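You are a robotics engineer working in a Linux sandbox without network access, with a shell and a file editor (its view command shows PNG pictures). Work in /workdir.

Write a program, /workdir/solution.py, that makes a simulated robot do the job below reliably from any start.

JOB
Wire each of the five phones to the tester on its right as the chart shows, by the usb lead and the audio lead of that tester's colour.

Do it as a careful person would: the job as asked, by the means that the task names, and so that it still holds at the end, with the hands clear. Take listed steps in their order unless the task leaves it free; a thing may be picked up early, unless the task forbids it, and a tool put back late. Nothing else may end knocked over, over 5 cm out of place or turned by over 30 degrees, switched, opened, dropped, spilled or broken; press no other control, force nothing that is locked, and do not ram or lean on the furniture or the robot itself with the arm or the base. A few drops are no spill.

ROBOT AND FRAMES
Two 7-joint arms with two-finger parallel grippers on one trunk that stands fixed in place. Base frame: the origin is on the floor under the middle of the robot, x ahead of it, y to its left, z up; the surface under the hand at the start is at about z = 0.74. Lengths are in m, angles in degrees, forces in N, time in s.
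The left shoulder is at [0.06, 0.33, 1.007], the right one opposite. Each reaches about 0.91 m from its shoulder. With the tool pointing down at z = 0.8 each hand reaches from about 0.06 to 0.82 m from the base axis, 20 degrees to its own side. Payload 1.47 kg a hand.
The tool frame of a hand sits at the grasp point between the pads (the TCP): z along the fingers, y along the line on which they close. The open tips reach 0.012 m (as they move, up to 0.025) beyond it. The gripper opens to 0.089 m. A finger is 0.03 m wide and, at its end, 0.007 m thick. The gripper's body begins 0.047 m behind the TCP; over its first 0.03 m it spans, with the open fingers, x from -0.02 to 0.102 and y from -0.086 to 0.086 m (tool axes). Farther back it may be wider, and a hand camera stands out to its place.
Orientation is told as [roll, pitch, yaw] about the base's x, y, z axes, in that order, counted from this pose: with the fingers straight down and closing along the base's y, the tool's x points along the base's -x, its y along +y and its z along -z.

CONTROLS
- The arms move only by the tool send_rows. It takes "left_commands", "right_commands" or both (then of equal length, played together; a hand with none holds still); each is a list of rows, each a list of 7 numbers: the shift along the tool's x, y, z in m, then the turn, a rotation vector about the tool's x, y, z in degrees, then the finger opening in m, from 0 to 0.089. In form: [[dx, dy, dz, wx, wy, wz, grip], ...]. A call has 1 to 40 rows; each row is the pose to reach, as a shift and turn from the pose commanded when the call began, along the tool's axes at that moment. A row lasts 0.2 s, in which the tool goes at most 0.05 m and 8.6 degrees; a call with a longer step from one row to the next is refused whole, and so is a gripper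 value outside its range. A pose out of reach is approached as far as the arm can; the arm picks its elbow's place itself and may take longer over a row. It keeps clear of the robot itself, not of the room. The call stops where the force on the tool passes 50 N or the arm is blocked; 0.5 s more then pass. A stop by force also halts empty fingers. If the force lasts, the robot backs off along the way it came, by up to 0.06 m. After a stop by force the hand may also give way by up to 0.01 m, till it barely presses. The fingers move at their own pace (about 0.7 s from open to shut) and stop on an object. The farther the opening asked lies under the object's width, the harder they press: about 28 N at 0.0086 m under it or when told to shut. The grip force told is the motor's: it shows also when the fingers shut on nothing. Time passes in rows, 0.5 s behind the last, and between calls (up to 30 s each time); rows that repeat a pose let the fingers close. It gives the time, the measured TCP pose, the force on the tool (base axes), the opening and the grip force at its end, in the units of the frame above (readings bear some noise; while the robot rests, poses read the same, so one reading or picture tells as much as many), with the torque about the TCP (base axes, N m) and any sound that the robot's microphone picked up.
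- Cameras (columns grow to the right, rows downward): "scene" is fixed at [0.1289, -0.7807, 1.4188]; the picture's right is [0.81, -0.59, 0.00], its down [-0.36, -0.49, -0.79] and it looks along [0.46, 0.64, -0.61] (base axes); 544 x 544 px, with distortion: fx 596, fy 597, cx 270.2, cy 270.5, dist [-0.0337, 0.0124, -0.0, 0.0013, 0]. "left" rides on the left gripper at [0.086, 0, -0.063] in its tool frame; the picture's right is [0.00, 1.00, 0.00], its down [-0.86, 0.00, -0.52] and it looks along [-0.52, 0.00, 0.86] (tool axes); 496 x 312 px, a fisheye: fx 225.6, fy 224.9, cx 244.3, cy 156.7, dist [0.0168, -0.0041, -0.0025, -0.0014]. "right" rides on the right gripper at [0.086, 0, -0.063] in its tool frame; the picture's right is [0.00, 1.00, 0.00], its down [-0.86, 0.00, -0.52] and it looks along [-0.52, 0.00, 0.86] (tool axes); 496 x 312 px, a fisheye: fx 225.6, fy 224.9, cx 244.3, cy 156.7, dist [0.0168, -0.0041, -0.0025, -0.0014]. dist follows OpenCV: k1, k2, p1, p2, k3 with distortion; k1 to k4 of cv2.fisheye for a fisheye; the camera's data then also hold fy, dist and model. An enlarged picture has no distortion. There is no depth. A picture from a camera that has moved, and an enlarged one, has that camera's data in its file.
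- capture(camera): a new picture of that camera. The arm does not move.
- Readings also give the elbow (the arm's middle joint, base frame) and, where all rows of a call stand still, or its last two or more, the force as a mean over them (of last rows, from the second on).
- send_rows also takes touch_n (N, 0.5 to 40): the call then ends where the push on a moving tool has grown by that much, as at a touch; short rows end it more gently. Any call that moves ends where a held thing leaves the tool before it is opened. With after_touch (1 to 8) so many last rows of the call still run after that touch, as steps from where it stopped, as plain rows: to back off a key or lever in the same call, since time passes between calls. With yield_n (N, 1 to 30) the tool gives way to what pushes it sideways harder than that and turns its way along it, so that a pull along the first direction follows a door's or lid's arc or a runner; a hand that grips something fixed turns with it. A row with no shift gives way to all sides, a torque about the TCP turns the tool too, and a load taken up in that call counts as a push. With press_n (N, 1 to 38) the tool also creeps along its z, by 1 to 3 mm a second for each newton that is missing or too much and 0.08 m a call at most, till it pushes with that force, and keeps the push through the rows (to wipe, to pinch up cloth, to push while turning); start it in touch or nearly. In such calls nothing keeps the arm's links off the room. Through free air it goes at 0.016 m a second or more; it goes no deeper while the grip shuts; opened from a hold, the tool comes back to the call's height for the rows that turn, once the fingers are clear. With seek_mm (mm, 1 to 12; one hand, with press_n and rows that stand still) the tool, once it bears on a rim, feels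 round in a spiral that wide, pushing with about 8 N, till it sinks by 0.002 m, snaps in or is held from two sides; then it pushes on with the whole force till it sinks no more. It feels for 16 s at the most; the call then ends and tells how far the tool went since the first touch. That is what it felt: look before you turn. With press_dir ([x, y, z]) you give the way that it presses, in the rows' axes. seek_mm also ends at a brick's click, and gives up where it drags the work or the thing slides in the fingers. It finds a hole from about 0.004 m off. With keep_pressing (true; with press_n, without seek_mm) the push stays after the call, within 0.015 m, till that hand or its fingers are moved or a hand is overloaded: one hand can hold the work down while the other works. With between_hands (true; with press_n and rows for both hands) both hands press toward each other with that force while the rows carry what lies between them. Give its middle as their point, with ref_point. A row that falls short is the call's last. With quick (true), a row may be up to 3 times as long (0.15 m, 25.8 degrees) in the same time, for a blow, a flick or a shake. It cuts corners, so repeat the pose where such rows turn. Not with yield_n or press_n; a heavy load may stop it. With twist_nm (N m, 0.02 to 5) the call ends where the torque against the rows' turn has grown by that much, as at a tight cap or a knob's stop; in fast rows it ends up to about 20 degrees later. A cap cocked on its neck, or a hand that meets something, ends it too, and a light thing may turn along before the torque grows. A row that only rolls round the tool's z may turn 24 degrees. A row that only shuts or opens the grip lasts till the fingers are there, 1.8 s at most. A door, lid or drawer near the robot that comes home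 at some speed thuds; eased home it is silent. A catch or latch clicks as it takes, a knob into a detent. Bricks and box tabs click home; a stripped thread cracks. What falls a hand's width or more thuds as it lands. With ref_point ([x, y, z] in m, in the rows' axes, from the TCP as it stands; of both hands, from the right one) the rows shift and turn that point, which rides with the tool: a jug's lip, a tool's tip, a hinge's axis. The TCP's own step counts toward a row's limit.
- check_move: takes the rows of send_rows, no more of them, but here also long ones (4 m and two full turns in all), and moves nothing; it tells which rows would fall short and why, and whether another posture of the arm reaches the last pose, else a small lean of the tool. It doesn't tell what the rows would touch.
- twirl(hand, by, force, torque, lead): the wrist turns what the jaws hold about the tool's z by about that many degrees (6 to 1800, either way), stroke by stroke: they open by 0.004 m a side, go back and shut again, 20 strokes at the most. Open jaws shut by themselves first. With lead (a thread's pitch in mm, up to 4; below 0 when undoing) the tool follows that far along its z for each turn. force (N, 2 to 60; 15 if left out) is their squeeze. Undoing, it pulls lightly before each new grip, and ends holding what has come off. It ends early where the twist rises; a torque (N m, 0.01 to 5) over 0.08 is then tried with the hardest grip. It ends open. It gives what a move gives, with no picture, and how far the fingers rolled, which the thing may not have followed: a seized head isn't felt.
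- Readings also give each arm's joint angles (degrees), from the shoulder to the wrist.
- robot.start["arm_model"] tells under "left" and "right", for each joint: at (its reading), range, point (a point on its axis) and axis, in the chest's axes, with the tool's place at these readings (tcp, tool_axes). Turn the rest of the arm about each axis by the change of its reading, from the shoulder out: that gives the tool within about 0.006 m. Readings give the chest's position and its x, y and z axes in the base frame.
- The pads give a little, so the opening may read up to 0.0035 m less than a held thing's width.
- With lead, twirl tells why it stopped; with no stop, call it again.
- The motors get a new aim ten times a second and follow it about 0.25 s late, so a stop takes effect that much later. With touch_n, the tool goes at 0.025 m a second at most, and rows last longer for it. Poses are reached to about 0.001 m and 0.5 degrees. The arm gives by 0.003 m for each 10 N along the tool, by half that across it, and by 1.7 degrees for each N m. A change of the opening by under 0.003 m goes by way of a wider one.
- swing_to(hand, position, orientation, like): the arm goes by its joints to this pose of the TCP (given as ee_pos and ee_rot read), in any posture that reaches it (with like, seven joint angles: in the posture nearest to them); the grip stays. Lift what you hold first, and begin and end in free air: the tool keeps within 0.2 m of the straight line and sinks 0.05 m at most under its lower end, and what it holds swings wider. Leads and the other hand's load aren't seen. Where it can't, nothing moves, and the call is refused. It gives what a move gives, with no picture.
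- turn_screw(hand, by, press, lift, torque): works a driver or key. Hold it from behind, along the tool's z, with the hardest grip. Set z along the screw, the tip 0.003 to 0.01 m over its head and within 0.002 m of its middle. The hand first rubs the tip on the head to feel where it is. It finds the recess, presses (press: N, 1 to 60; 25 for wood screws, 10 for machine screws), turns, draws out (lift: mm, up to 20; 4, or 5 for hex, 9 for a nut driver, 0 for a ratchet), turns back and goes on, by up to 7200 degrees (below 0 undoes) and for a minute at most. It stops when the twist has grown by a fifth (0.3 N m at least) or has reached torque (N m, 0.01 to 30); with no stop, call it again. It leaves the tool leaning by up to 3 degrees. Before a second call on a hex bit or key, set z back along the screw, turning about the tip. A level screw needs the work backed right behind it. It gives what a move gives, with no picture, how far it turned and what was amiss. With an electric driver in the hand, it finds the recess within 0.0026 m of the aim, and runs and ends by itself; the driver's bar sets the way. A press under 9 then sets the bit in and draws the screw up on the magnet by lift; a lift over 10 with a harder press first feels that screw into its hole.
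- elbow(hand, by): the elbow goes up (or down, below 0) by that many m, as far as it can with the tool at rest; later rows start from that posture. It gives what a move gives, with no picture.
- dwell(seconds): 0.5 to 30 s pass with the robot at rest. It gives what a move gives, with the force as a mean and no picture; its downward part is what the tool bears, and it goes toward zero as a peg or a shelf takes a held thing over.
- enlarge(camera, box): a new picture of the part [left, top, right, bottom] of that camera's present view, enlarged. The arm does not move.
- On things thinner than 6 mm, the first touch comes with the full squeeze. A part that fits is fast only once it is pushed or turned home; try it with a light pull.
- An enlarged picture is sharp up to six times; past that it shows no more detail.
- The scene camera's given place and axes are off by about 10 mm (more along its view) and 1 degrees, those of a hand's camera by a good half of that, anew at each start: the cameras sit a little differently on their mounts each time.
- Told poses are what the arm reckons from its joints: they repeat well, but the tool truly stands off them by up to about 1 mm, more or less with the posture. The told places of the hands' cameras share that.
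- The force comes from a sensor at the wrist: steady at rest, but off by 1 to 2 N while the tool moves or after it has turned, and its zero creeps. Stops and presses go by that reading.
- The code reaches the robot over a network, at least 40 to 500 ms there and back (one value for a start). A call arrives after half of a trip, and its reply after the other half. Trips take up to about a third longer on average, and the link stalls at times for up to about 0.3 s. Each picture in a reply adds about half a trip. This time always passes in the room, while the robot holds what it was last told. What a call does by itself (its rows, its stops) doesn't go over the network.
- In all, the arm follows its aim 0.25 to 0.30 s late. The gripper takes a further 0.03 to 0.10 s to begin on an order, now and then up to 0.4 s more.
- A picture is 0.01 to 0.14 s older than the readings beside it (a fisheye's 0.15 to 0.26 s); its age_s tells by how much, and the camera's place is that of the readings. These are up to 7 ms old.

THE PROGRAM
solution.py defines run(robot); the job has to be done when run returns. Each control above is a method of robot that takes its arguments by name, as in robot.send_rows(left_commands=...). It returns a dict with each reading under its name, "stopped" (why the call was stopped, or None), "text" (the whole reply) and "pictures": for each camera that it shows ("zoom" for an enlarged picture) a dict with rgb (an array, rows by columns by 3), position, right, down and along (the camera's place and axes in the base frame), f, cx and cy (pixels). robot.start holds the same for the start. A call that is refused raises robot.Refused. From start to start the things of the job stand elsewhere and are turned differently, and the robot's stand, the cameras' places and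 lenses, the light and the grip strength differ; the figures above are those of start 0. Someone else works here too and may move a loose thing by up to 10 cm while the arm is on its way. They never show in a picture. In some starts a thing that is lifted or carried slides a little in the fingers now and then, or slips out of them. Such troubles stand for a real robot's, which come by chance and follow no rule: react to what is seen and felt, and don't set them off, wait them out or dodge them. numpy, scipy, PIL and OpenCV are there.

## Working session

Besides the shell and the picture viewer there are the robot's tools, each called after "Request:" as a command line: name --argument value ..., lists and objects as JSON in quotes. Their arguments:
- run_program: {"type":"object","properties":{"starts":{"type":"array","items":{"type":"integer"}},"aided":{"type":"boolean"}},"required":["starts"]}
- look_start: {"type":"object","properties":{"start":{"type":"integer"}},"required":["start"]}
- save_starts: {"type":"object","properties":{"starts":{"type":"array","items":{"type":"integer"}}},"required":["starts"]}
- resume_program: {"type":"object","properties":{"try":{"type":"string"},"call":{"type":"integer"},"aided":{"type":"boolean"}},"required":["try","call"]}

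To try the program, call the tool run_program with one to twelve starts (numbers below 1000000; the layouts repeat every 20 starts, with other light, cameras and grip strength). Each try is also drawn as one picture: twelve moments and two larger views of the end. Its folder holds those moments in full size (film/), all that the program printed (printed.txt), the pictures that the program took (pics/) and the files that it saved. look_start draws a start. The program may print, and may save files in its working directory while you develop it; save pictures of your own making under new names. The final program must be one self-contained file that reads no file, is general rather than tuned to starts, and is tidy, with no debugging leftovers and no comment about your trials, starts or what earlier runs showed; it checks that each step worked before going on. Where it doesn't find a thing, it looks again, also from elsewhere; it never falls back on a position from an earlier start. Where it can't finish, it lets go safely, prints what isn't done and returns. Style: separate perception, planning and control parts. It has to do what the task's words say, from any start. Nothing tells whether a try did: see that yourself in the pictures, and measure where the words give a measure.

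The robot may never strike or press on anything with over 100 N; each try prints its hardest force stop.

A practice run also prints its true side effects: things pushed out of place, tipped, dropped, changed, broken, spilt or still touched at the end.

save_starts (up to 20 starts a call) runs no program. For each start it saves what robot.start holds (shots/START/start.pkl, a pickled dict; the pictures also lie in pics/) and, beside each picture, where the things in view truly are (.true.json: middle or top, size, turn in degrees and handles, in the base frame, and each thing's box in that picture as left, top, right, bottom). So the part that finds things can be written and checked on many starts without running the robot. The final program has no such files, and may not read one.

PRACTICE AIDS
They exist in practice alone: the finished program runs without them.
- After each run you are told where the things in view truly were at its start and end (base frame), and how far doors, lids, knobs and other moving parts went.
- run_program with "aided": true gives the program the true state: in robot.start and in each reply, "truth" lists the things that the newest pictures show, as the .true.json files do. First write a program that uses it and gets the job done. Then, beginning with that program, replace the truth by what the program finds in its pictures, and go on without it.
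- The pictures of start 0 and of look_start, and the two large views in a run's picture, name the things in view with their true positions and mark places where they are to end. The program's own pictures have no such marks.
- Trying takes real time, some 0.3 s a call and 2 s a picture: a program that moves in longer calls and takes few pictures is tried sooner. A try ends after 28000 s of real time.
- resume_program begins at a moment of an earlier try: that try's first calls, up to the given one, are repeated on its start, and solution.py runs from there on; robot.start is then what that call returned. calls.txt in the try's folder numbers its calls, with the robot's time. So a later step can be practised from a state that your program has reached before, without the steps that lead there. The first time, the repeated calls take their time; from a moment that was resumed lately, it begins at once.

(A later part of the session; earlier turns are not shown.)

Request:
run_program --starts '[121,122,123,124,125,126,128,129,133,136,137,139]'

```text
start 121: the program ran to its end; ended at 2158 s after 913 calls; force stops 0; side effects: none; picture: runs/029_start121/film.png
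truly, at the start (base frame, m): red charging lead middle [0.445, 0.115, 0.742]; red small usb plug middle [0.53, 0.173, 0.744], turned -66.0 degrees; red wide usb plug middle [0.54, 0.134, 0.745], turned -64.0 degrees; red audio lead middle [0.499, 0.301, 0.742]; red audio plug middle [0.598, 0.27, 0.744], turned -119.0 degrees; red audio plug middle [0.577, 0.233, 0.744], turned -119.0 degrees; yellow charging lead middle [0.397, 0.339, 0.742]; yellow small usb plug middle [0.495, 0.353, 0.744], turned -94.0 degrees; yellow wide usb plug middle [0.493, 0.311, 0.745], turned -94.0 degrees; yellow audio lead middle [0.493, -0.007, 0.742]; yellow audio plug middle [0.59, 0.027, 0.744], turned -82.0 degrees; yellow audio plug middle [0.595, -0.014, 0.744], turned -82.0 degrees; green charging lead middle [0.479, -0.193, 0.742]; green small usb plug middle [0.568, -0.148, 0.744], turned -75.0 degrees; green wide usb plug middle [0.579, -0.188, 0.744], turned -75.0 degrees; green audio lead middle [0.513, 0.087, 0.743]
truly, at the end (base frame, m): red charging lead middle [0.544, 0.265, 0.763]; red small usb plug middle [0.639, 0.306, 0.777], turned -90.0 degrees; red wide usb plug middle [0.639, 0.247, 0.776], turned -90.0 degrees; red audio lead middle [0.547, 0.263, 0.761]; red audio plug middle [0.643, 0.332, 0.776], turned -89.0 degrees; red audio plug middle [0.643, 0.215, 0.776], turned -90.0 degrees; yellow charging lead middle [0.545, 0.117, 0.758]; yellow small usb plug middle [0.639, 0.148, 0.776], turned -90.0 degrees; yellow wide usb plug middle [0.639, 0.09, 0.776], turned -90.0 degrees; yellow audio lead middle [0.547, 0.116, 0.758]; yellow audio plug middle [0.643, 0.174, 0.776], turned -90.0 degrees; yellow audio plug middle [0.643, 0.057, 0.776],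 turned -89.0 degrees; green charging lead middle [0.562, -0.093, 0.761]; green small usb plug middle [0.638, -0.013, 0.776], turned -78.0 degrees; green wide usb plug middle [0.637, -0.071, 0.776], turned -82.0 degrees; green audio lead middle [0.547, -0.041, 0.757]
Not done: blue usb lead into the phone.
wall 2794 cpu 257 moves 24 seeks 0 setbacks 22

start 122: the program ran to its end; ended at 1257 s after 615 calls; force stops 0; side effects: none; picture: runs/029_start122/film.png
truly, at the start (base frame, m): red charging lead middle [0.534, 0.177, 0.742]; red small usb plug middle [0.634, 0.188, 0.744], turned -96.0 degrees; red wide usb plug middle [0.629, 0.147, 0.744], turned -96.0 degrees; red audio lead middle [0.463, 0.251, 0.742]; red audio plug middle [0.566, 0.253, 0.744], turned -100.0 degrees; red audio plug middle [0.558, 0.212, 0.744], turned -100.0 degrees; yellow charging lead middle [0.525, 0.353, 0.742]; yellow small usb plug middle [0.624, 0.34, 0.744], turned -109.0 degrees; yellow wide usb plug middle [0.61, 0.301, 0.744], turned -109.0 degrees; yellow audio lead middle [0.477, -0.01, 0.743]; yellow audio plug middle [0.582, 0.014, 0.744], turned -85.0 degrees; yellow audio plug middle [0.574, -0.026, 0.744], turned -84.0 degrees; green charging lead middle [0.556, -0.164, 0.742]; green small usb plug middle [0.656, -0.154, 0.744], turned -96.0 degrees; green wide usb plug middle [0.651, -0.196, 0.744], turned -96.0 degrees; green audio lead middle [0.565, 0.052, 0.742]
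truly, at the end (base frame, m): red charging lead middle [0.593, 0.279, 0.76]; red small usb plug middle [0.689, 0.306, 0.776], turned -90.0 degrees; red wide usb plug middle [0.689, 0.247, 0.776], turned -90.0 degrees; red audio lead middle [0.596, 0.275, 0.759]; red audio plug middle [0.693, 0.332, 0.776], turned -90.0 degrees; red audio plug middle [0.693, 0.215, 0.776], turned -90.0 degrees; yellow charging lead middle [0.595, 0.114, 0.757]; yellow small usb plug middle [0.689, 0.148, 0.776], turned -90.0 degrees; yellow wide usb plug middle [0.689, 0.089, 0.775], turned -91.0 degrees; yellow audio lead middle [0.596, 0.117, 0.759]; yellow audio plug middle [0.693, 0.174, 0.776], turned -90.0 degrees; yellow audio plug middle [0.693, 0.057, 0.776], turned -90.0 degrees; green charging lead middle [0.594, -0.037, 0.76]; green small usb plug middle [0.689, -0.009, 0.776], turned -90.0 degrees; green wide usb plug middle [0.689, -0.068, 0.776], turned -90.0 degrees; green audio lead middle [0.597, -0.032, 0.758]
All plugs are seated.
wall 1900 cpu 169 moves 14 seeks 0 setbacks 1

start 123: the program ran to its end; ended at 1376 s after 615 calls; force stops 0; side effects: none; picture: runs/029_start123/film.png
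truly, at the start (base frame, m): red charging lead middle [0.355, 0.024, 0.742]; red small usb plug middle [0.441, 0.075, 0.744], turned -71.0 degrees; red wide usb plug middle [0.454, 0.035, 0.744], turned -71.0 degrees; red audio lead middle [0.406, 0.132, 0.742]; red audio plug middle [0.509, 0.141, 0.744], turned -97.0 degrees; red audio plug middle [0.504, 0.099, 0.744], turned -97.0 degrees; yellow charging lead middle [0.386, 0.235, 0.742]; yellow small usb plug middle [0.485, 0.248, 0.744], turned -94.0 degrees; yellow wide usb plug middle [0.482, 0.206, 0.744], turned -94.0 degrees; yellow audio lead middle [0.387, -0.119, 0.742]; yellow audio plug middle [0.486, -0.089, 0.744], turned -85.0 degrees; yellow audio plug middle [0.49, -0.13, 0.744], turned -85.0 degrees; green charging lead middle [0.326, -0.273, 0.742]; green small usb plug middle [0.42, -0.239, 0.744], turned -82.0 degrees; green wide usb plug middle [0.426, -0.28, 0.744], turned -82.0 degrees; green audio lead middle [0.362, -0.042, 0.742]
truly, at the end (base frame, m): red charging lead middle [0.444, 0.182, 0.76]; red small usb plug middle [0.539, 0.206, 0.776], turned -90.0 degrees; red wide usb plug middle [0.539, 0.147, 0.776], turned -90.0 degrees; red audio lead middle [0.447, 0.173, 0.759]; red audio plug middle [0.543, 0.232, 0.776], turned -91.0 degrees; red audio plug middle [0.543, 0.115, 0.776], turned -90.0 degrees; yellow charging lead middle [0.443, 0.018, 0.76]; yellow small usb plug middle [0.539, 0.048, 0.776], turned -90.0 degrees; yellow wide usb plug middle [0.539, -0.011, 0.776], turned -90.0 degrees; yellow audio lead middle [0.447, 0.017, 0.758]; yellow audio plug middle [0.543, 0.074, 0.776], turned -90.0 degrees; yellow audio plug middle [0.543, -0.043, 0.776],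 turned -90.0 degrees; green charging lead middle [0.443, -0.138, 0.76]; green small usb plug middle [0.539, -0.11, 0.776], turned -90.0 degrees; green wide usb plug middle [0.539, -0.169, 0.776], turned -90.0 degrees; green audio lead middle [0.447, -0.142, 0.759]
All plugs are seated.
wall 1967 cpu 175 moves 15 seeks 0 setbacks 0

start 124: the program ran to its end; ended at 1267 s after 610 calls; force stops 0; side effects: none; picture: runs/029_start124/film.png
truly, at the start (base frame, m): red charging lead middle [0.382, 0.188, 0.742]; red small usb plug middle [0.48, 0.168, 0.744], turned -114.0 degrees; red wide usb plug middle [0.463, 0.13, 0.744], turned -113.0 degrees; red audio lead middle [0.442, 0.169, 0.745]; red audio plug middle [0.542, 0.183, 0.744], turned -92.0 degrees; red audio plug middle [0.541, 0.141, 0.744], turned -92.0 degrees; yellow charging lead middle [0.372, 0.354, 0.742]; yellow small usb plug middle [0.468, 0.326, 0.744], turned -118.0 degrees; yellow wide usb plug middle [0.447, 0.289, 0.744], turned -118.0 degrees; yellow audio lead middle [0.417, 0.039, 0.742]; yellow audio plug middle [0.515, 0.007, 0.744], turned -120.0 degrees; yellow audio plug middle [0.494, -0.029, 0.744], turned -120.0 degrees; green charging lead middle [0.439, -0.166, 0.742]; green small usb plug middle [0.537, -0.145, 0.744], turned -90.0 degrees; green wide usb plug middle [0.537, -0.187, 0.744], turned -90.0 degrees; green audio lead middle [0.432, 0.113, 0.746]
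truly, at the end (base frame, m): red charging lead middle [0.493, 0.276, 0.76]; red small usb plug middle [0.589, 0.306, 0.776], turned -90.0 degrees; red wide usb plug middle [0.589, 0.247, 0.776], turned -90.0 degrees; red audio lead middle [0.497, 0.278, 0.76]; red audio plug middle [0.593, 0.332, 0.776], turned -90.0 degrees; red audio plug middle [0.593, 0.215, 0.776], turned -90.0 degrees; yellow charging lead middle [0.494, 0.118, 0.758]; yellow small usb plug middle [0.589, 0.148, 0.776], turned -90.0 degrees; yellow wide usb plug middle [0.589, 0.089, 0.776], turned -90.0 degrees; yellow audio lead middle [0.496, 0.117, 0.76]; yellow audio plug middle [0.593, 0.174, 0.776], turned -90.0 degrees; yellow audio plug middle [0.593, 0.057, 0.776], turned -90.0 degrees; green charging lead middle [0.493, -0.039, 0.76]; green small usb plug middle [0.589, -0.009, 0.776], turned -90.0 degrees; green wide usb plug middle [0.589, -0.069, 0.776], turned -90.0 degrees; green audio lead middle [0.497, -0.037, 0.761]
All plugs are seated.
wall 1941 cpu 182 moves 14 seeks 0 setbacks 0

start 125: the program ran to its end; ended at 1169 s after 581 calls; force stops 0; side effects: none; picture: runs/029_start125/film.png
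truly, at the start (base frame, m): red charging lead middle [0.462, 0.21, 0.742]; red small usb plug middle [0.562, 0.217, 0.744], turned -98.0 degrees; red wide usb plug middle [0.556, 0.175, 0.744], turned -98.0 degrees; red audio lead middle [0.537, 0.255, 0.742]; red audio plug middle [0.632, 0.287, 0.744], turned -76.0 degrees; red audio plug middle [0.642, 0.246, 0.744], turned -76.0 degrees; yellow charging lead middle [0.442, 0.355, 0.742]; yellow small usb plug middle [0.54, 0.375, 0.744], turned -91.0 degrees; yellow wide usb plug middle [0.539, 0.333, 0.744], turned -91.0 degrees; yellow audio lead middle [0.554, -0.026, 0.742]; yellow audio plug middle [0.642, 0.028, 0.744], turned -70.0 degrees; yellow audio plug middle [0.656, -0.012, 0.744], turned -70.0 degrees; green charging lead middle [0.531, -0.125, 0.743]; green small usb plug middle [0.626, -0.102, 0.744], turned -86.0 degrees; green wide usb plug middle [0.632, -0.143, 0.744], turned -89.0 degrees; green audio lead middle [0.559, 0.141, 0.742]
truly, at the end (base frame, m): red charging lead middle [0.594, 0.324, 0.759]; red small usb plug middle [0.689, 0.356, 0.776], turned -90.0 degrees; red wide usb plug middle [0.689, 0.297, 0.776], turned -90.0 degrees; red audio lead middle [0.597, 0.333, 0.76]; red audio plug middle [0.693, 0.382, 0.776], turned -90.0 degrees; red audio plug middle [0.693, 0.265, 0.776], turned -90.0 degrees; yellow charging lead middle [0.593, 0.168, 0.759]; yellow small usb plug middle [0.689, 0.198, 0.776], turned -90.0 degrees; yellow wide usb plug middle [0.689, 0.139, 0.776], turned -90.0 degrees; yellow audio lead middle [0.596, 0.165, 0.761]; yellow audio plug middle [0.693, 0.224, 0.776], turned -90.0 degrees; yellow audio plug middle [0.693, 0.107, 0.776],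 turned -90.0 degrees; green charging lead middle [0.595, 0.003, 0.761]; green small usb plug middle [0.689, 0.04, 0.776], turned -90.0 degrees; green wide usb plug middle [0.689, -0.018, 0.776], turned -90.0 degrees; green audio lead middle [0.598, -0.001, 0.759]
All plugs are seated.
wall 1758 cpu 177 moves 14 seeks 0 setbacks 1

start 126: the program ran to its end; ended at 1505 s after 729 calls; force stops 0; side effects: none; picture: runs/029_start126/film.png
truly, at the start (base frame, m): red charging lead middle [0.383, 0.128, 0.742]; red small usb plug middle [0.46, 0.192, 0.744], turned -62.0 degrees; red wide usb plug middle [0.479, 0.155, 0.744], turned -62.0 degrees; red audio lead middle [0.446, 0.279, 0.742]; red audio plug middle [0.549, 0.284, 0.744], turned -99.0 degrees; red audio plug middle [0.542, 0.243, 0.744], turned -99.0 degrees; yellow charging lead middle [0.366, 0.352, 0.742]; yellow small usb plug middle [0.463, 0.327, 0.744], turned -116.0 degrees; yellow wide usb plug middle [0.443, 0.29, 0.745], turned -116.0 degrees; yellow audio lead middle [0.439, -0.007, 0.742]; yellow audio plug middle [0.537, 0.026, 0.744], turned -83.0 degrees; yellow audio plug middle [0.542, -0.016, 0.744], turned -83.0 degrees; green charging lead middle [0.384, -0.184, 0.743]; green small usb plug middle [0.478, -0.154, 0.744], turned -86.0 degrees; green wide usb plug middle [0.486, -0.193, 0.744], turned -83.0 degrees; green audio lead middle [0.363, 0.01, 0.743]
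truly, at the end (base frame, m): red charging lead middle [0.493, 0.279, 0.76]; red small usb plug middle [0.589, 0.306, 0.776], turned -90.0 degrees; red wide usb plug middle [0.589, 0.247, 0.776], turned -90.0 degrees; red audio lead middle [0.496, 0.275, 0.759]; red audio plug middle [0.593, 0.332, 0.776], turned -90.0 degrees; red audio plug middle [0.593, 0.215, 0.776], turned -90.0 degrees; yellow charging lead middle [0.494, 0.122, 0.76]; yellow small usb plug middle [0.589, 0.148, 0.776], turned -90.0 degrees; yellow wide usb plug middle [0.589, 0.09, 0.776], turned -91.0 degrees; yellow audio lead middle [0.497, 0.115, 0.759]; yellow audio plug middle [0.593, 0.174, 0.776], turned -90.0 degrees; yellow audio plug middle [0.593, 0.057, 0.776], turned -90.0 degrees; green charging lead middle [0.494, -0.039, 0.758]; green small usb plug middle [0.589, -0.009, 0.776], turned -90.0 degrees; green wide usb plug middle [0.588, -0.069, 0.776], turned -90.0 degrees; green audio lead middle [0.496, -0.041, 0.761]
All plugs are seated.
wall 2149 cpu 190 moves 16 seeks 1 setbacks 6

start 128: the program ran to its end; ended at 1236 s after 593 calls; force stops 0; side effects: none; picture: runs/029_start128/film.png
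truly, at the start (base frame, m): red charging lead middle [0.525, 0.238, 0.742]; red small usb plug middle [0.625, 0.228, 0.744], turned -107.0 degrees; red wide usb plug middle [0.612, 0.188, 0.744], turned -107.0 degrees; red audio lead middle [0.535, 0.328, 0.742]; red audio plug middle [0.633, 0.358, 0.744], turned -85.0 degrees; red audio plug middle [0.637, 0.317, 0.744], turned -85.0 degrees; yellow charging lead middle [0.433, 0.334, 0.742]; yellow small usb plug middle [0.523, 0.379, 0.744], turned -76.0 degrees; yellow wide usb plug middle [0.533, 0.338, 0.744], turned -75.0 degrees; yellow audio lead middle [0.544, 0.043, 0.743]; yellow audio plug middle [0.649, 0.062, 0.744], turned -90.0 degrees; yellow audio plug middle [0.642, 0.027, 0.744], turned -87.0 degrees; green charging lead middle [0.543, -0.134, 0.742]; green small usb plug middle [0.637, -0.101, 0.744], turned -82.0 degrees; green wide usb plug middle [0.643, -0.142, 0.744], turned -82.0 degrees; green audio lead middle [0.476, 0.107, 0.742]
truly, at the end (base frame, m): red charging lead middle [0.594, 0.329, 0.76]; red small usb plug middle [0.689, 0.356, 0.776], turned -90.0 degrees; red wide usb plug middle [0.689, 0.297, 0.776], turned -90.0 degrees; red audio lead middle [0.597, 0.325, 0.758]; red audio plug middle [0.693, 0.382, 0.776], turned -90.0 degrees; red audio plug middle [0.693, 0.265, 0.776], turned -90.0 degrees; yellow charging lead middle [0.593, 0.164, 0.762]; yellow small usb plug middle [0.689, 0.198, 0.776], turned -90.0 degrees; yellow wide usb plug middle [0.689, 0.139, 0.776], turned -90.0 degrees; yellow audio lead middle [0.597, 0.157, 0.761]; yellow audio plug middle [0.693, 0.224, 0.776], turned -90.0 degrees; yellow audio plug middle [0.693, 0.107, 0.776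], turned -90.0 degrees; green charging lead middle [0.594, 0.009, 0.758]; green small usb plug middle [0.689, 0.04, 0.776], turned -90.0 degrees; green wide usb plug middle [0.689, -0.018, 0.776], turned -90.0 degrees; green audio lead middle [0.603, -0.015, 0.761]
All plugs are seated.
wall 1895 cpu 153 moves 13 seeks 0 setbacks 0

start 129: the program ran to its end; ended at 1448 s after 701 calls; force stops 0; side effects: none; picture: runs/029_start129/film.png
truly, at the start (base frame, m): red charging lead middle [0.413, 0.153, 0.742]; red small usb plug middle [0.51, 0.174, 0.744], turned -90.0 degrees; red wide usb plug middle [0.511, 0.132, 0.744], turned -91.0 degrees; red audio lead middle [0.312, 0.147, 0.741]; red audio plug middle [0.419, 0.156, 0.744], turned -92.0 degrees; red audio plug middle [0.406, 0.117, 0.744], turned -94.0 degrees; yellow charging lead middle [0.456, 0.294, 0.742]; yellow small usb plug middle [0.546, 0.338, 0.744], turned -76.0 degrees; yellow wide usb plug middle [0.556, 0.297, 0.744], turned -76.0 degrees; yellow audio lead middle [0.408, 0.017, 0.742]; yellow audio plug middle [0.513, 0.0, 0.744], turned -109.0 degrees; yellow audio plug middle [0.493, -0.037, 0.744], turned -109.0 degrees; green charging lead middle [0.39, -0.205, 0.743]; green small usb plug middle [0.46, -0.133, 0.744], turned -55.0 degrees; green wide usb plug middle [0.483, -0.168, 0.745], turned -59.0 degrees; green audio lead middle [0.398, 0.063, 0.743]
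truly, at the end (base frame, m): red charging lead middle [0.493, 0.277, 0.76]; red small usb plug middle [0.589, 0.306, 0.776], turned -90.0 degrees; red wide usb plug middle [0.589, 0.247, 0.776], turned -90.0 degrees; red audio lead middle [0.497, 0.273, 0.76]; red audio plug middle [0.593, 0.215, 0.776], turned 90.0 degrees; red audio plug middle [0.593, 0.332, 0.776], turned 90.0 degrees; yellow charging lead middle [0.493, 0.117, 0.76]; yellow small usb plug middle [0.589, 0.148, 0.776], turned -90.0 degrees; yellow wide usb plug middle [0.589, 0.089, 0.776], turned -90.0 degrees; yellow audio lead middle [0.497, 0.117, 0.758]; yellow audio plug middle [0.593, 0.174, 0.776], turned -90.0 degrees; yellow audio plug middle [0.593, 0.057, 0.776], turned -90.0 degrees; green charging lead middle [0.523, -0.088, 0.76]; green small usb plug middle [0.589, -0.01, 0.776], turned -90.0 degrees; green wide usb plug middle [0.589, -0.069, 0.776], turned -90.0 degrees; green audio lead middle [0.527, -0.079, 0.766]
All plugs are seated.
wall 2111 cpu 209 moves 14 seeks 0 setbacks 8

start 133: the program ran to its end; ended at 1944 s after 957 calls; force stops 0; side effects: tr purple charging lead phone on the floor; tr purple charging lead tester on the floor; picture: runs/029_start133/film.png
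truly, at the start (base frame, m): red charging lead middle [0.505, 0.273, 0.742]; red small usb plug middle [0.605, 0.285, 0.744], turned -95.0 degrees; red wide usb plug middle [0.601, 0.243, 0.744], turned -95.0 degrees; red audio lead middle [0.526, 0.342, 0.742]; red audio plug middle [0.628, 0.356, 0.744], turned -94.0 degrees; red audio plug middle [0.625, 0.314, 0.744], turned -94.0 degrees; yellow charging lead middle [0.533, 0.43, 0.742]; yellow small usb plug middle [0.633, 0.434, 0.744], turned -100.0 degrees; yellow wide usb plug middle [0.625, 0.393, 0.744], turned -100.0 degrees; yellow audio lead middle [0.498, 0.106, 0.742]; yellow audio plug middle [0.601, 0.117, 0.744], turned -96.0 degrees; yellow audio plug middle [0.597, 0.075, 0.744], turned -96.0 degrees; green charging lead middle [0.536, -0.042, 0.743]; green small usb plug middle [0.638, -0.052, 0.744], turned -102.0 degrees; green wide usb plug middle [0.622, -0.087, 0.744], turned -106.0 degrees; green audio lead middle [0.477, 0.165, 0.742]
truly, at the end (base frame, m): red charging lead middle [0.594, 0.377, 0.759]; red small usb plug middle [0.689, 0.406, 0.776], turned -90.0 degrees; red wide usb plug middle [0.689, 0.347, 0.776], turned -90.0 degrees; red audio lead middle [0.598, 0.374, 0.756]; red audio plug middle [0.693, 0.432, 0.776], turned -90.0 degrees; red audio plug middle [0.693, 0.315, 0.776], turned -90.0 degrees; yellow charging lead middle [0.596, 0.231, 0.76]; yellow small usb plug middle [0.689, 0.248, 0.776], turned -90.0 degrees; yellow wide usb plug middle [0.689, 0.189, 0.776], turned -90.0 degrees; yellow audio lead middle [0.597, 0.216, 0.758]; yellow audio plug middle [0.693, 0.274, 0.776], turned -91.0 degrees; yellow audio plug middle [0.693, 0.157, 0.776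], turned -90.0 degrees; green charging lead middle [0.594, 0.062, 0.759]; green small usb plug middle [0.689, 0.09, 0.776], turned -90.0 degrees; green wide usb plug middle [0.689, 0.031, 0.776], turned -90.0 degrees; green audio lead middle [0.596, 0.057, 0.761]
Not done: purple usb lead into the phone.
Not done: purple usb lead into the tester.
wall 2617 cpu 238 moves 34 seeks 0 setbacks 12

start 136: the program ran to its end; ended at 1425 s after 663 calls; force stops 0; side effects: none; picture: runs/029_start136/film.png
truly, at the start (base frame, m): red charging lead middle [0.396, 0.128, 0.742]; red small usb plug middle [0.496, 0.129, 0.744], turned -102.0 degrees; red wide usb plug middle [0.487, 0.088, 0.744], turned -102.0 degrees; red audio lead middle [0.347, 0.245, 0.742]; red audio plug middle [0.444, 0.208, 0.744], turned -123.0 degrees; red audio plug middle [0.421, 0.173, 0.744], turned -123.0 degrees; yellow charging lead middle [0.371, 0.316, 0.742]; yellow small usb plug middle [0.469, 0.3, 0.744], turned -111.0 degrees; yellow wide usb plug middle [0.454, 0.261, 0.744], turned -111.0 degrees; yellow audio lead middle [0.343, -0.017, 0.743]; yellow audio plug middle [0.446, -0.032, 0.744], turned -109.0 degrees; yellow audio plug middle [0.431, -0.071, 0.744], turned -110.0 degrees; green charging lead middle [0.365, -0.196, 0.743]; green small usb plug middle [0.463, -0.204, 0.744], turned -104.0 degrees; green wide usb plug middle [0.455, -0.241, 0.744], turned -108.0 degrees; green audio lead middle [0.369, 0.018, 0.742]
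truly, at the end (base frame, m): red charging lead middle [0.444, 0.225, 0.761]; red small usb plug middle [0.539, 0.256, 0.776], turned -90.0 degrees; red wide usb plug middle [0.539, 0.197, 0.776], turned -90.0 degrees; red audio lead middle [0.446, 0.223, 0.759]; red audio plug middle [0.543, 0.282, 0.776], turned -90.0 degrees; red audio plug middle [0.543, 0.165, 0.776], turned -90.0 degrees; yellow charging lead middle [0.445, 0.06, 0.76]; yellow small usb plug middle [0.539, 0.098, 0.776], turned -90.0 degrees; yellow wide usb plug middle [0.539, 0.039, 0.777], turned -90.0 degrees; yellow audio lead middle [0.447, 0.065, 0.757]; yellow audio plug middle [0.543, 0.124, 0.776], turned -90.0 degrees; yellow audio plug middle [0.542, 0.007, 0.776], turned -91.0 degrees; green charging lead middle [0.466, -0.039, 0.767]; green small usb plug middle [0.539, -0.059, 0.777], turned -95.0 degrees; green wide usb plug middle [0.539, -0.119, 0.776], turned -90.0 degrees; green audio lead middle [0.447, -0.094, 0.758]
All plugs are seated.
wall 2091 cpu 165 moves 17 seeks 0 setbacks 4

start 137: the program ran to its end; ended at 2056 s after 1062 calls; force stops 2, the hardest at 71 N; side effects: none; picture: runs/029_start137/film.png
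truly, at the start (base frame, m): red charging lead middle [0.381, 0.21, 0.742]; red small usb plug middle [0.478, 0.184, 0.744], turned -117.0 degrees; red wide usb plug middle [0.458, 0.146, 0.744], turned -117.0 degrees; red audio lead middle [0.447, 0.216, 0.745]; red audio plug middle [0.549, 0.222, 0.744], turned -99.0 degrees; red audio plug middle [0.542, 0.18, 0.744], turned -99.0 degrees; yellow charging lead middle [0.393, 0.304, 0.742]; yellow small usb plug middle [0.484, 0.346, 0.744], turned -78.0 degrees; yellow wide usb plug middle [0.493, 0.304, 0.744], turned -78.0 degrees; yellow audio lead middle [0.416, -0.033, 0.742]; yellow audio plug middle [0.507, 0.016, 0.744], turned -73.0 degrees; yellow audio plug middle [0.519, -0.024, 0.744], turned -73.0 degrees; green charging lead middle [0.371, -0.154, 0.742]; green small usb plug middle [0.47, -0.144, 0.744], turned -96.0 degrees; green wide usb plug middle [0.465, -0.186, 0.744], turned -96.0 degrees; green audio lead middle [0.448, 0.106, 0.742]
truly, at the end (base frame, m): red charging lead middle [0.493, 0.276, 0.759]; red small usb plug middle [0.589, 0.306, 0.776], turned -90.0 degrees; red wide usb plug middle [0.589, 0.247, 0.776], turned -90.0 degrees; red audio lead middle [0.497, 0.272, 0.761]; red audio plug middle [0.593, 0.333, 0.776], turned -91.0 degrees; red audio plug middle [0.593, 0.215, 0.776], turned -89.0 degrees; yellow charging lead middle [0.494, 0.121, 0.759]; yellow small usb plug middle [0.589, 0.148, 0.776], turned -90.0 degrees; yellow wide usb plug middle [0.589, 0.089, 0.776], turned -90.0 degrees; yellow audio lead middle [0.496, 0.114, 0.76]; yellow audio plug middle [0.593, 0.174, 0.776], turned -90.0 degrees; yellow audio plug middle [0.593, 0.057, 0.776],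 turned -90.0 degrees; green charging lead middle [0.493, -0.038, 0.76]; green small usb plug middle [0.589, -0.01, 0.776], turned -90.0 degrees; green wide usb plug middle [0.589, -0.069, 0.776], turned -90.0 degrees; green audio lead middle [0.498, -0.054, 0.76]
Not done: blue usb lead into the phone.
wall 2780 cpu 203 moves 21 seeks 1 setbacks 19

start 139: the program ran to its end; ended at 1268 s after 609 calls; force stops 0; side effects: none; picture: runs/029_start139/film.png
truly, at the start (base frame, m): red charging lead middle [0.559, 0.168, 0.742]; red small usb plug middle [0.659, 0.175, 0.744], turned -98.0 degrees; red wide usb plug middle [0.652, 0.134, 0.744], turned -98.0 degrees; red audio lead middle [0.57, 0.265, 0.742]; red audio plug middle [0.656, 0.325, 0.744], turned -90.0 degrees; red audio plug middle [0.656, 0.283, 0.744], turned -90.0 degrees; yellow charging lead middle [0.461, 0.287, 0.742]; yellow small usb plug middle [0.553, 0.325, 0.744], turned -79.0 degrees; yellow wide usb plug middle [0.56, 0.284, 0.744], turned -79.0 degrees; yellow audio lead middle [0.55, -0.038, 0.742]; yellow audio plug middle [0.648, -0.005, 0.744], turned -83.0 degrees; yellow audio plug middle [0.653, -0.046, 0.744], turned -83.0 degrees; green charging lead middle [0.467, -0.135, 0.742]; green small usb plug middle [0.567, -0.131, 0.744], turned -100.0 degrees; green wide usb plug middle [0.559, -0.173, 0.744], turned -100.0 degrees; green audio lead middle [0.542, 0.061, 0.742]
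truly, at the end (base frame, m): red charging lead middle [0.594, 0.277, 0.76]; red small usb plug middle [0.689, 0.306, 0.776], turned -90.0 degrees; red wide usb plug middle [0.689, 0.247, 0.777], turned -90.0 degrees; red audio lead middle [0.602, 0.258, 0.759]; red audio plug middle [0.693, 0.332, 0.776], turned -90.0 degrees; red audio plug middle [0.693, 0.215, 0.776], turned -90.0 degrees; yellow charging lead middle [0.594, 0.117, 0.76]; yellow small usb plug middle [0.689, 0.148, 0.776], turned -90.0 degrees; yellow wide usb plug middle [0.689, 0.089, 0.776], turned -90.0 degrees; yellow audio lead middle [0.598, 0.123, 0.758]; yellow audio plug middle [0.693, 0.174, 0.776], turned -90.0 degrees; yellow audio plug middle [0.693, 0.057, 0.776], turned -90.0 degrees; green charging lead middle [0.593, -0.038, 0.758]; green small usb plug middle [0.689, -0.009, 0.776], turned -90.0 degrees; green wide usb plug middle [0.688, -0.068, 0.776], turned -90.0 degrees; green audio lead middle [0.597, -0.042, 0.758]
All plugs are seated.
wall 1892 cpu 161 moves 13 seeks 0 setbacks 1
```

```bash
cd /workdir; cp -r src src_v8; python3 dev/an.py '029_*' | grep -E "start(121|133|137|129|126|136)"
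```

```text
== 029_start121: [s1 9 yup/lr] rat/l rap/l~0 [s4 16 rup/lr] rut/l~0 rup/l [s7 12 gap/lr] [s8 8 yup/lr !GONE] [s9 12 yup/lr !GONE] [s10 15 yut/rP] yap/lr yat/l yap/l yup/l yut/r [s16 10 bup/lr] gup/rr gup/r gut/r gap/lr [s21 11 gap/rr] gat/r gap/l [s24 23 bup/rr] [s25 28 bup/rr] [s26 22 but/r] [s27 -15 bup/r p15 !MISS] bup/lb [s29 -16 bup/r p-15 !SIDE] [s30 -14 bup/r !MISS] [s31 -10 bup/r p0 !MISS] [s32 -6 bup/r !MISS] [s33 -2 bup/r p0 !MISS] [s34 2 bup/r !MISS] [s35 2 bup/rb !MISS] [s36 6 bup/r p0 !MISS] bup/lc [s38 -16 bup/r p-5 !SIDE] [s39 -14 bup/r !SIDE] [s40 -10 bup/r p0 !SIDE] [s41 -6 bup/r !SIDE] [s42 -2 bup/r p0 !SIDE] [s43 2 bup/r !SIDE] bup/rb [s45 37 bap/rr !MISS] [s46 42 bap/rr !MISS] [s47 47 bap/rr !MISS] [s48 51 bap/rr !MISS] [s49 54 bat/rP] [s50 25 pup/rr !MISS] [s51 28 pup/r] put/r [s53 16 pap/rr] pat/r pap/r [s56 13 bap/r] bat/r [s58 NONE] [s59 NONE] [s60 NONE GAPS blue small None wide -0.3 audio 0.1 audio -0.4 GAPS blue small None GAPS blue small None]
== 029_start126: [s1 8 bap/rr] put/r pup/rb pup/r pap/rr pap/r [s7 -18 pat/r p-15 !MISS] [s8 -16 pat/r PUSH-F[1.2] PUSH-F[-1.5] PUSH-F[-4.0] !NOTIN] pat/rb pat/r~0 [s11 10 yup/lr] rat/l rap/l [s14 11 yup/lr] [s15 14 gup/rr] [s16 8 bap/rr] bap/r [s18 -16 bat/r p0 PUSH-F[1.3] PUSH-F[-1.2] PUSH-F[-0.0] !NOTIN] bat/r [s20 2 bup/rr !MISS] but/r bup/r [s23 14 yup/lr] rup/lr rut/l rup/l [s27 11 gap/lr] yap/lr yat/l yap/l yup/l yut/r~19 [s33 8 gat/rr] gut/r gup/r [s36 11 gap/lr] [s37 3 gat/r p-14 !MISS] gap/l [s39 -15 gat/l DROOP8 PUSH-F[-6.5] GAPS green audio None GAPS green audio None GAPS green audio None !plug has slipped] gat/lc [s41 -20 gat/r PUSH-F[-9.3] SEEK-T[3.2]]
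== 029_start129: [s1 22 yut/lP] [s2 11 rup/lr] [s3 10 rap/lr] [s4 9 rap/l] rat/lc rat/l rup/l rut/l [s9 19 gap/lP] yap/lr yat/l yap/l yut/l yup/l [s15 11 bup/lr] gat/r [s17 -18 gap/l PUSH-F[-2.3]] [s18 15 gup/rr] [s19 9 gup/rr] [s20 9 gup/r DROOP5] gut/r [s22 32 bup/lr] [s23 37 but/r p2 DROOP6] [s24 19 bup/r !MISS] [s25 23 bup/r !MISS] [s26 27 bup/r !MISS] [s27 31 bup/r !MISS] [s28 35 bup/r !MISS] [s29 39 bup/r !MISS] [s30 43 bup/r !MISS] [s31 47 bup/r !MISS] [s32 48 bup/rb] bup/r~22 [s34 40 bap/rr] pup/r put/r pap/rr pap/r pat/r~0 bap/rr bat/r [s42 -18 bap/r p-6 GAPS blue small 1.4 wide 0.4 audio 0.4 audio 0.4 PUSH-F[-1.1]]Traceback (most recent call last):
  File "/workdir/dev/an.py", line 28, in <module>
    if len(o)==3 and float(o[1])<8: s+=' '+o[2]
                     ~~~~~^^^^^^
ValueError: could not convert string to float: 'NONE'
```

```bash
cd /workdir && sed -i "s/if len(o)==3 and float(o\[1\])<8/if len(o)==3 and o[1]!='NONE' and float(o[1])<8/" dev/an.py && python3 dev/an.py '029_*' | grep -E "start(133|137|136)"; python3 dev/sv.py 029:121 @-0.17,0.22 15-17 20-30 37 38 44 45
```

```text
== 029_start133: [s1 9 yut/lP] rat/l rap/l~0 rup/lr rup/l rut/l [s7 10 gap/lP] yap/lr yap/l yat/l yut/l yup/lc [s13 -12 yup/l p1 !MISS] yup/l [s15 19 bap/rr] pap/rr pup/rr [s18 18 pup/rr] [s19 29 pat/r] pap/rc pap/rc pap/rc pap/rc [s24 8 pap/rc] [s25 11 pap/rc] [s26 14 pap/rc] [s27 17 pap/rc] [s28 18 pup/rr] [s29 -20 pap/r DROOP-12] [s30 15 gup/rr] bap/rr bap/r bat/r bup/rr but/r bup/r gup/rr [s38 10 gup/l] gut/lc gut/l gat/r gap/l [s43 NONE] [s44 NONE] [s45 NONE GAPS purple small None wide None audio 5.6 audio 0.1 PUSH-F[-4.4] GAPS purple small None wide None audio 2.3 PUSH-F[-1.7] GAPS purple small None wide None audio 2.4 PUSH-F[-1.2]] [s46 29 pap/rc !GONE POP] [s47 32 pap/rc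 !MISS] [s48 43 pap/rc !GONE] [s49 NONE] [s50 47 pap/rc !MISS] [s51 58 pap/rc !GONE] [s52 NONE] [s53 58 pap/rc !MISS] [s54 68 pap/rc !GONE] [s55 78 pap/rc !GONE] [s56 NONE] [s57 75 pap/rc !MISS] [s58 82 pap/rc !MISS] [s59 94 pap/rc !GONE] [s60 NONE] [s61 NONE] [s62 NONE GAPS purple small None wide None audio 2.3 audio 0.3 PUSH-F[-2.1] GAPS purple small None wide None audio 1.1 GAPS purple small None wide None] [s63 NONE POP] [s64 NONE] [s65 NONE GAPS purple small None wide None audio -1.9 audio 0.1 GAPS purple small None wide None GAPS purple small None wide None]
== 029_start136: [s1 10 bat/rP] pup/r put/r pap/rr pat/r pap/r [s7 11 yup/lr] rat/l rap/l [s10 13 gup/rr] bup/rr [s12 9 bup/rr] but/r~16 bup/r [s15 12 yap/lr] gap/rr gap/r gat/r gup/rr gut/r gup/r~2 bap/r bat/r [s24 17 yap/lr] [s25 14 yup/rr] rup/lr rut/l rup/l [s29 8 yap/rr] yap/l yat/l~0 [s32 10 yup/rr] yup/l~-1 [s34 -18 yut/l p-18 PUSH-F[-0.6] GAPS yellow wide None GAPS yellow wide None GAPS yellow wide None !plug has slipped] [s35 0 yut/lc !CAUGHT] [s36 5 yut/lc !CAUGHT] [s37 1 yut/lc !CAUGHT] [s38 -17 yut/r DROOP8 PUSH-F[1.2]]
== 029_start137: [s1 8 gup/rP] but/r bup/r [s4 8 bap/rr] [s5 9 pat/r] pap/r pup/rr put/r pup/r~2 [s10 9 bat/r] [s11 -18 bap/r p-15 DROOP-12 PUSH-F[-1.5]] [s12 10 yap/rr] gap/lr gap/l gat/r gup/r gut/r [s18 13 yup/lr] [s19 11 rap/l] rat/l rup/lr rut/l rup/l yup/l yut/l~9 yap/rr yat/l~-1 [s28 -20 yap/l p21 GAPS blue small -0.1 wide 0.2 audio None audio 0.1 GAPS blue audio None GAPS blue audio None] bap/lc [s30 -18 bap/l !MISS] [s31 -14 bap/l !MISS] [s32 -9 bap/l !MISS] bap/lb [s34 -20 bap/r DROOP8 GAPS blue small None wide -0.3 audio -0.4 audio -0.2 GAPS blue small None GAPS blue small None] [s35 -10 bup/lc !GONE POP] [s36 -9 bup/lc !GONE] [s37 -7 bup/rc !GONE] [s38 -7 bup/lc !CAUGHT POP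 GAPS blue wide None audio 2.6 audio None GAPS blue wide None audio 3.1 audio None PUSH-F[-0.9] GAPS blue wide None audio -0.0 audio None] [s39 1 bup/rr !CAUGHT POP] bat/rb bat/rb [s42 9 bat/rb] bat/r [s44 8 bup/rb] [s45 12 bup/r p-1 DROOP-10 PUSH-F[-8.0] SEEK-F[-7.7] !NOTIN] [s46 12 bup/r !SIDE] [s47 15 bup/l p-19 !CAUGHT] [s48 19 bup/r !SIDE] [s49 20 bup/lb] [s50 8 bup/r p-0 !SIDE] but/r [s52 -14 bup/r !SIDE] [s53 -10 bup/r p-3 !SIDE] [s54 -8 bup/l !SIDE] bup/rb [s56 -18 bup/r p0 !SIDE] [s57 -14 bup/r !SIDE] [s58 -11 bup/l p0 !SIDE] [s59 NONE] [s60 NONE] [s61 NONE GAPS blue small None wide 1.4 audio 0.4 audio 0.1 PUSH-F[-0.9] GAPS blue small None wide 0.9 GAPS blue small None]
```

View /workdir/tmp/a.png

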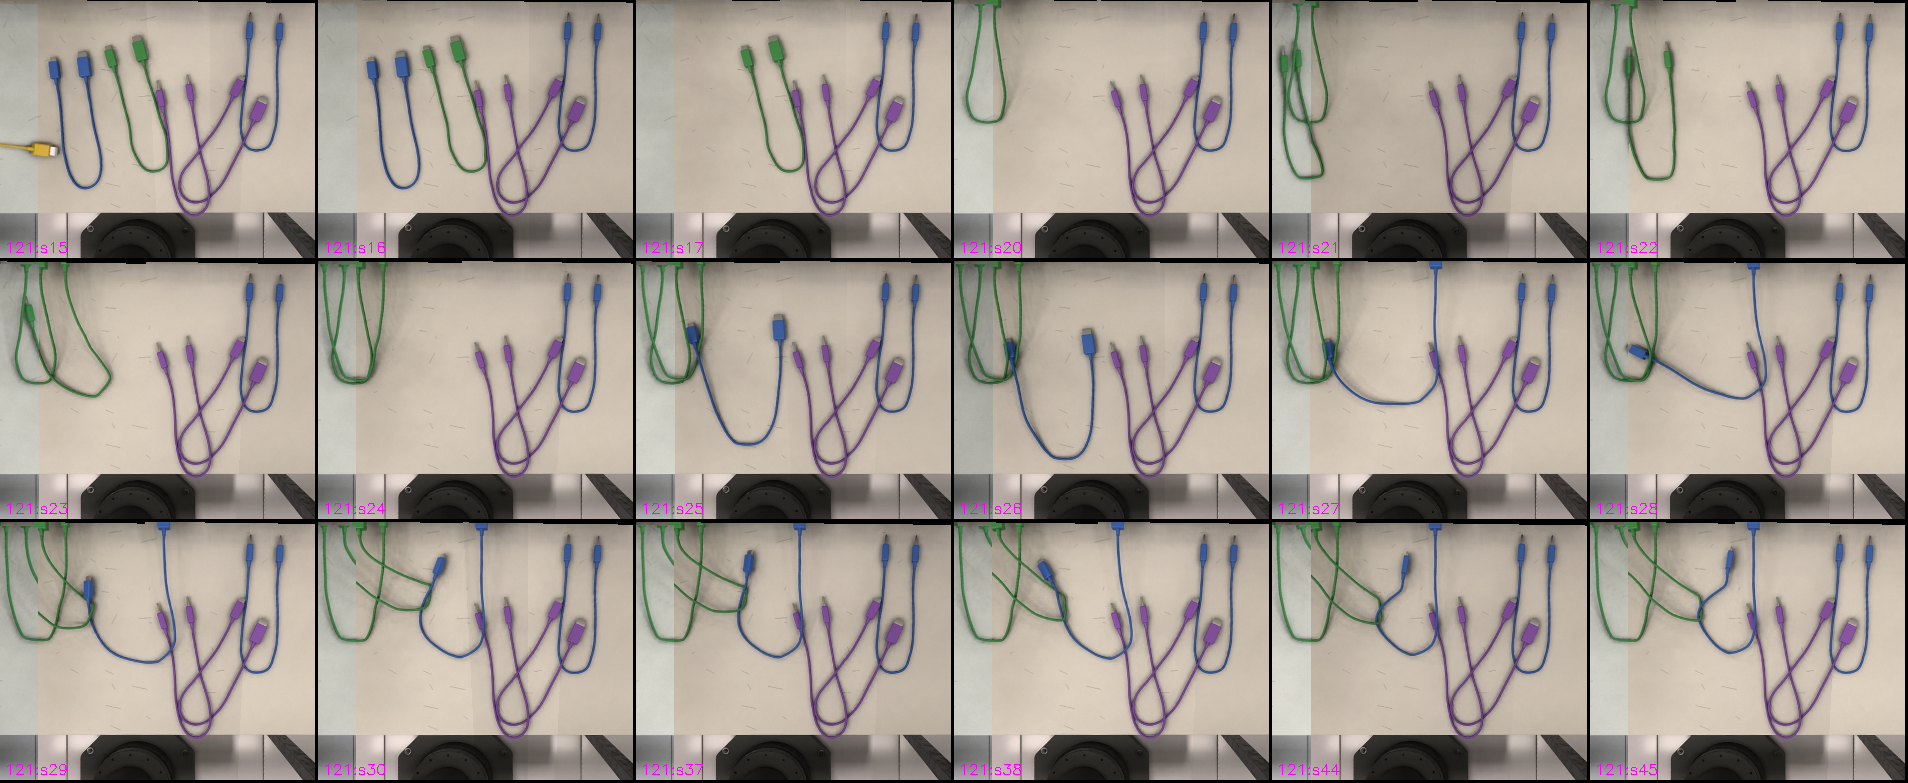

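```bash
cd /workdir && grep -E "^offers|saved survey|^move" runs/029_start121/log.txt | awk '/survey 24/,/survey 28/' | cut -c1-420; python3 dev/sv.py 029:133 @-0.22,0.24 14-30 45
```

```text
saved survey 24 wall 1445
offers bup/rr:23.4 but/r:28.3 but/rb:30.1 pup/rr(8)<bap/rr:37.0 put/r(3)<bap/rr:37.7 pap/rb(7)<bap/rr:41.3 bap/rr(3)<pat/rP:41.6 pat/r(7)<bap/rr:41.7 pap/rr(18)<bap/rr:50.4 bat/rb(7)<pat/rP:51.1 bap/r(7)<pat/rP:51.4
move bup/rr grasp (-256.3,171.4) -92 open 13.3 None shift (-1.0,-1.5) landing (-100.0,-108.0)
saved survey 25 wall 1510
offers bup/rr:28.1 bup/r:32.6 bup/lb:33.6 pup/rr(8)<bap/rr:37.6 put/r(3)<bap/rr:38.4 pap/rb(7)<bap/rr:41.9 pat/r(7)<bap/rr:42.6 bap/rr(9)<pat/rP:49.7 pap/rr(19)<bap/rr:52.2 bat/rb(7)<bup/rr:56.7 bap/r(7)<bup/rr:57.1
move bup/rr grasp (-255.2,-106.1) -88 open 12.6 None shift (-2.5,0.0) landing (-120.0,-108.0)
saved survey 26 wall 1579
offers but/r:22.3 bup/rr:34.0 pup/rr(8)<bap/rr:37.6 put/r(3)<bap/rr:38.4 pap/rb(7)<bap/rr:41.9 pat/r(7)<bap/rr:42.8 bap/rr(9)<pat/rP:49.5 pap/rr(18)<bap/rr:51.0 bat/rb(7)<pat/rP:53.0 bap/r(7)<pat/rP:53.4
saved survey 27 wall 1620
offers bup/r:-15.2 pup/rr(8)<bap/rr:37.6 put/r(3)<bap/rr:38.3 bap/rr:48.2 pat/rb(7)<bap/rr:59.1 bat/rb:59.4 bap/r:59.8 pap/rr(19)<bap/rr:65.5 pat/r(15)<bap/rr:67.1
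saved survey 28 wall 1676
```

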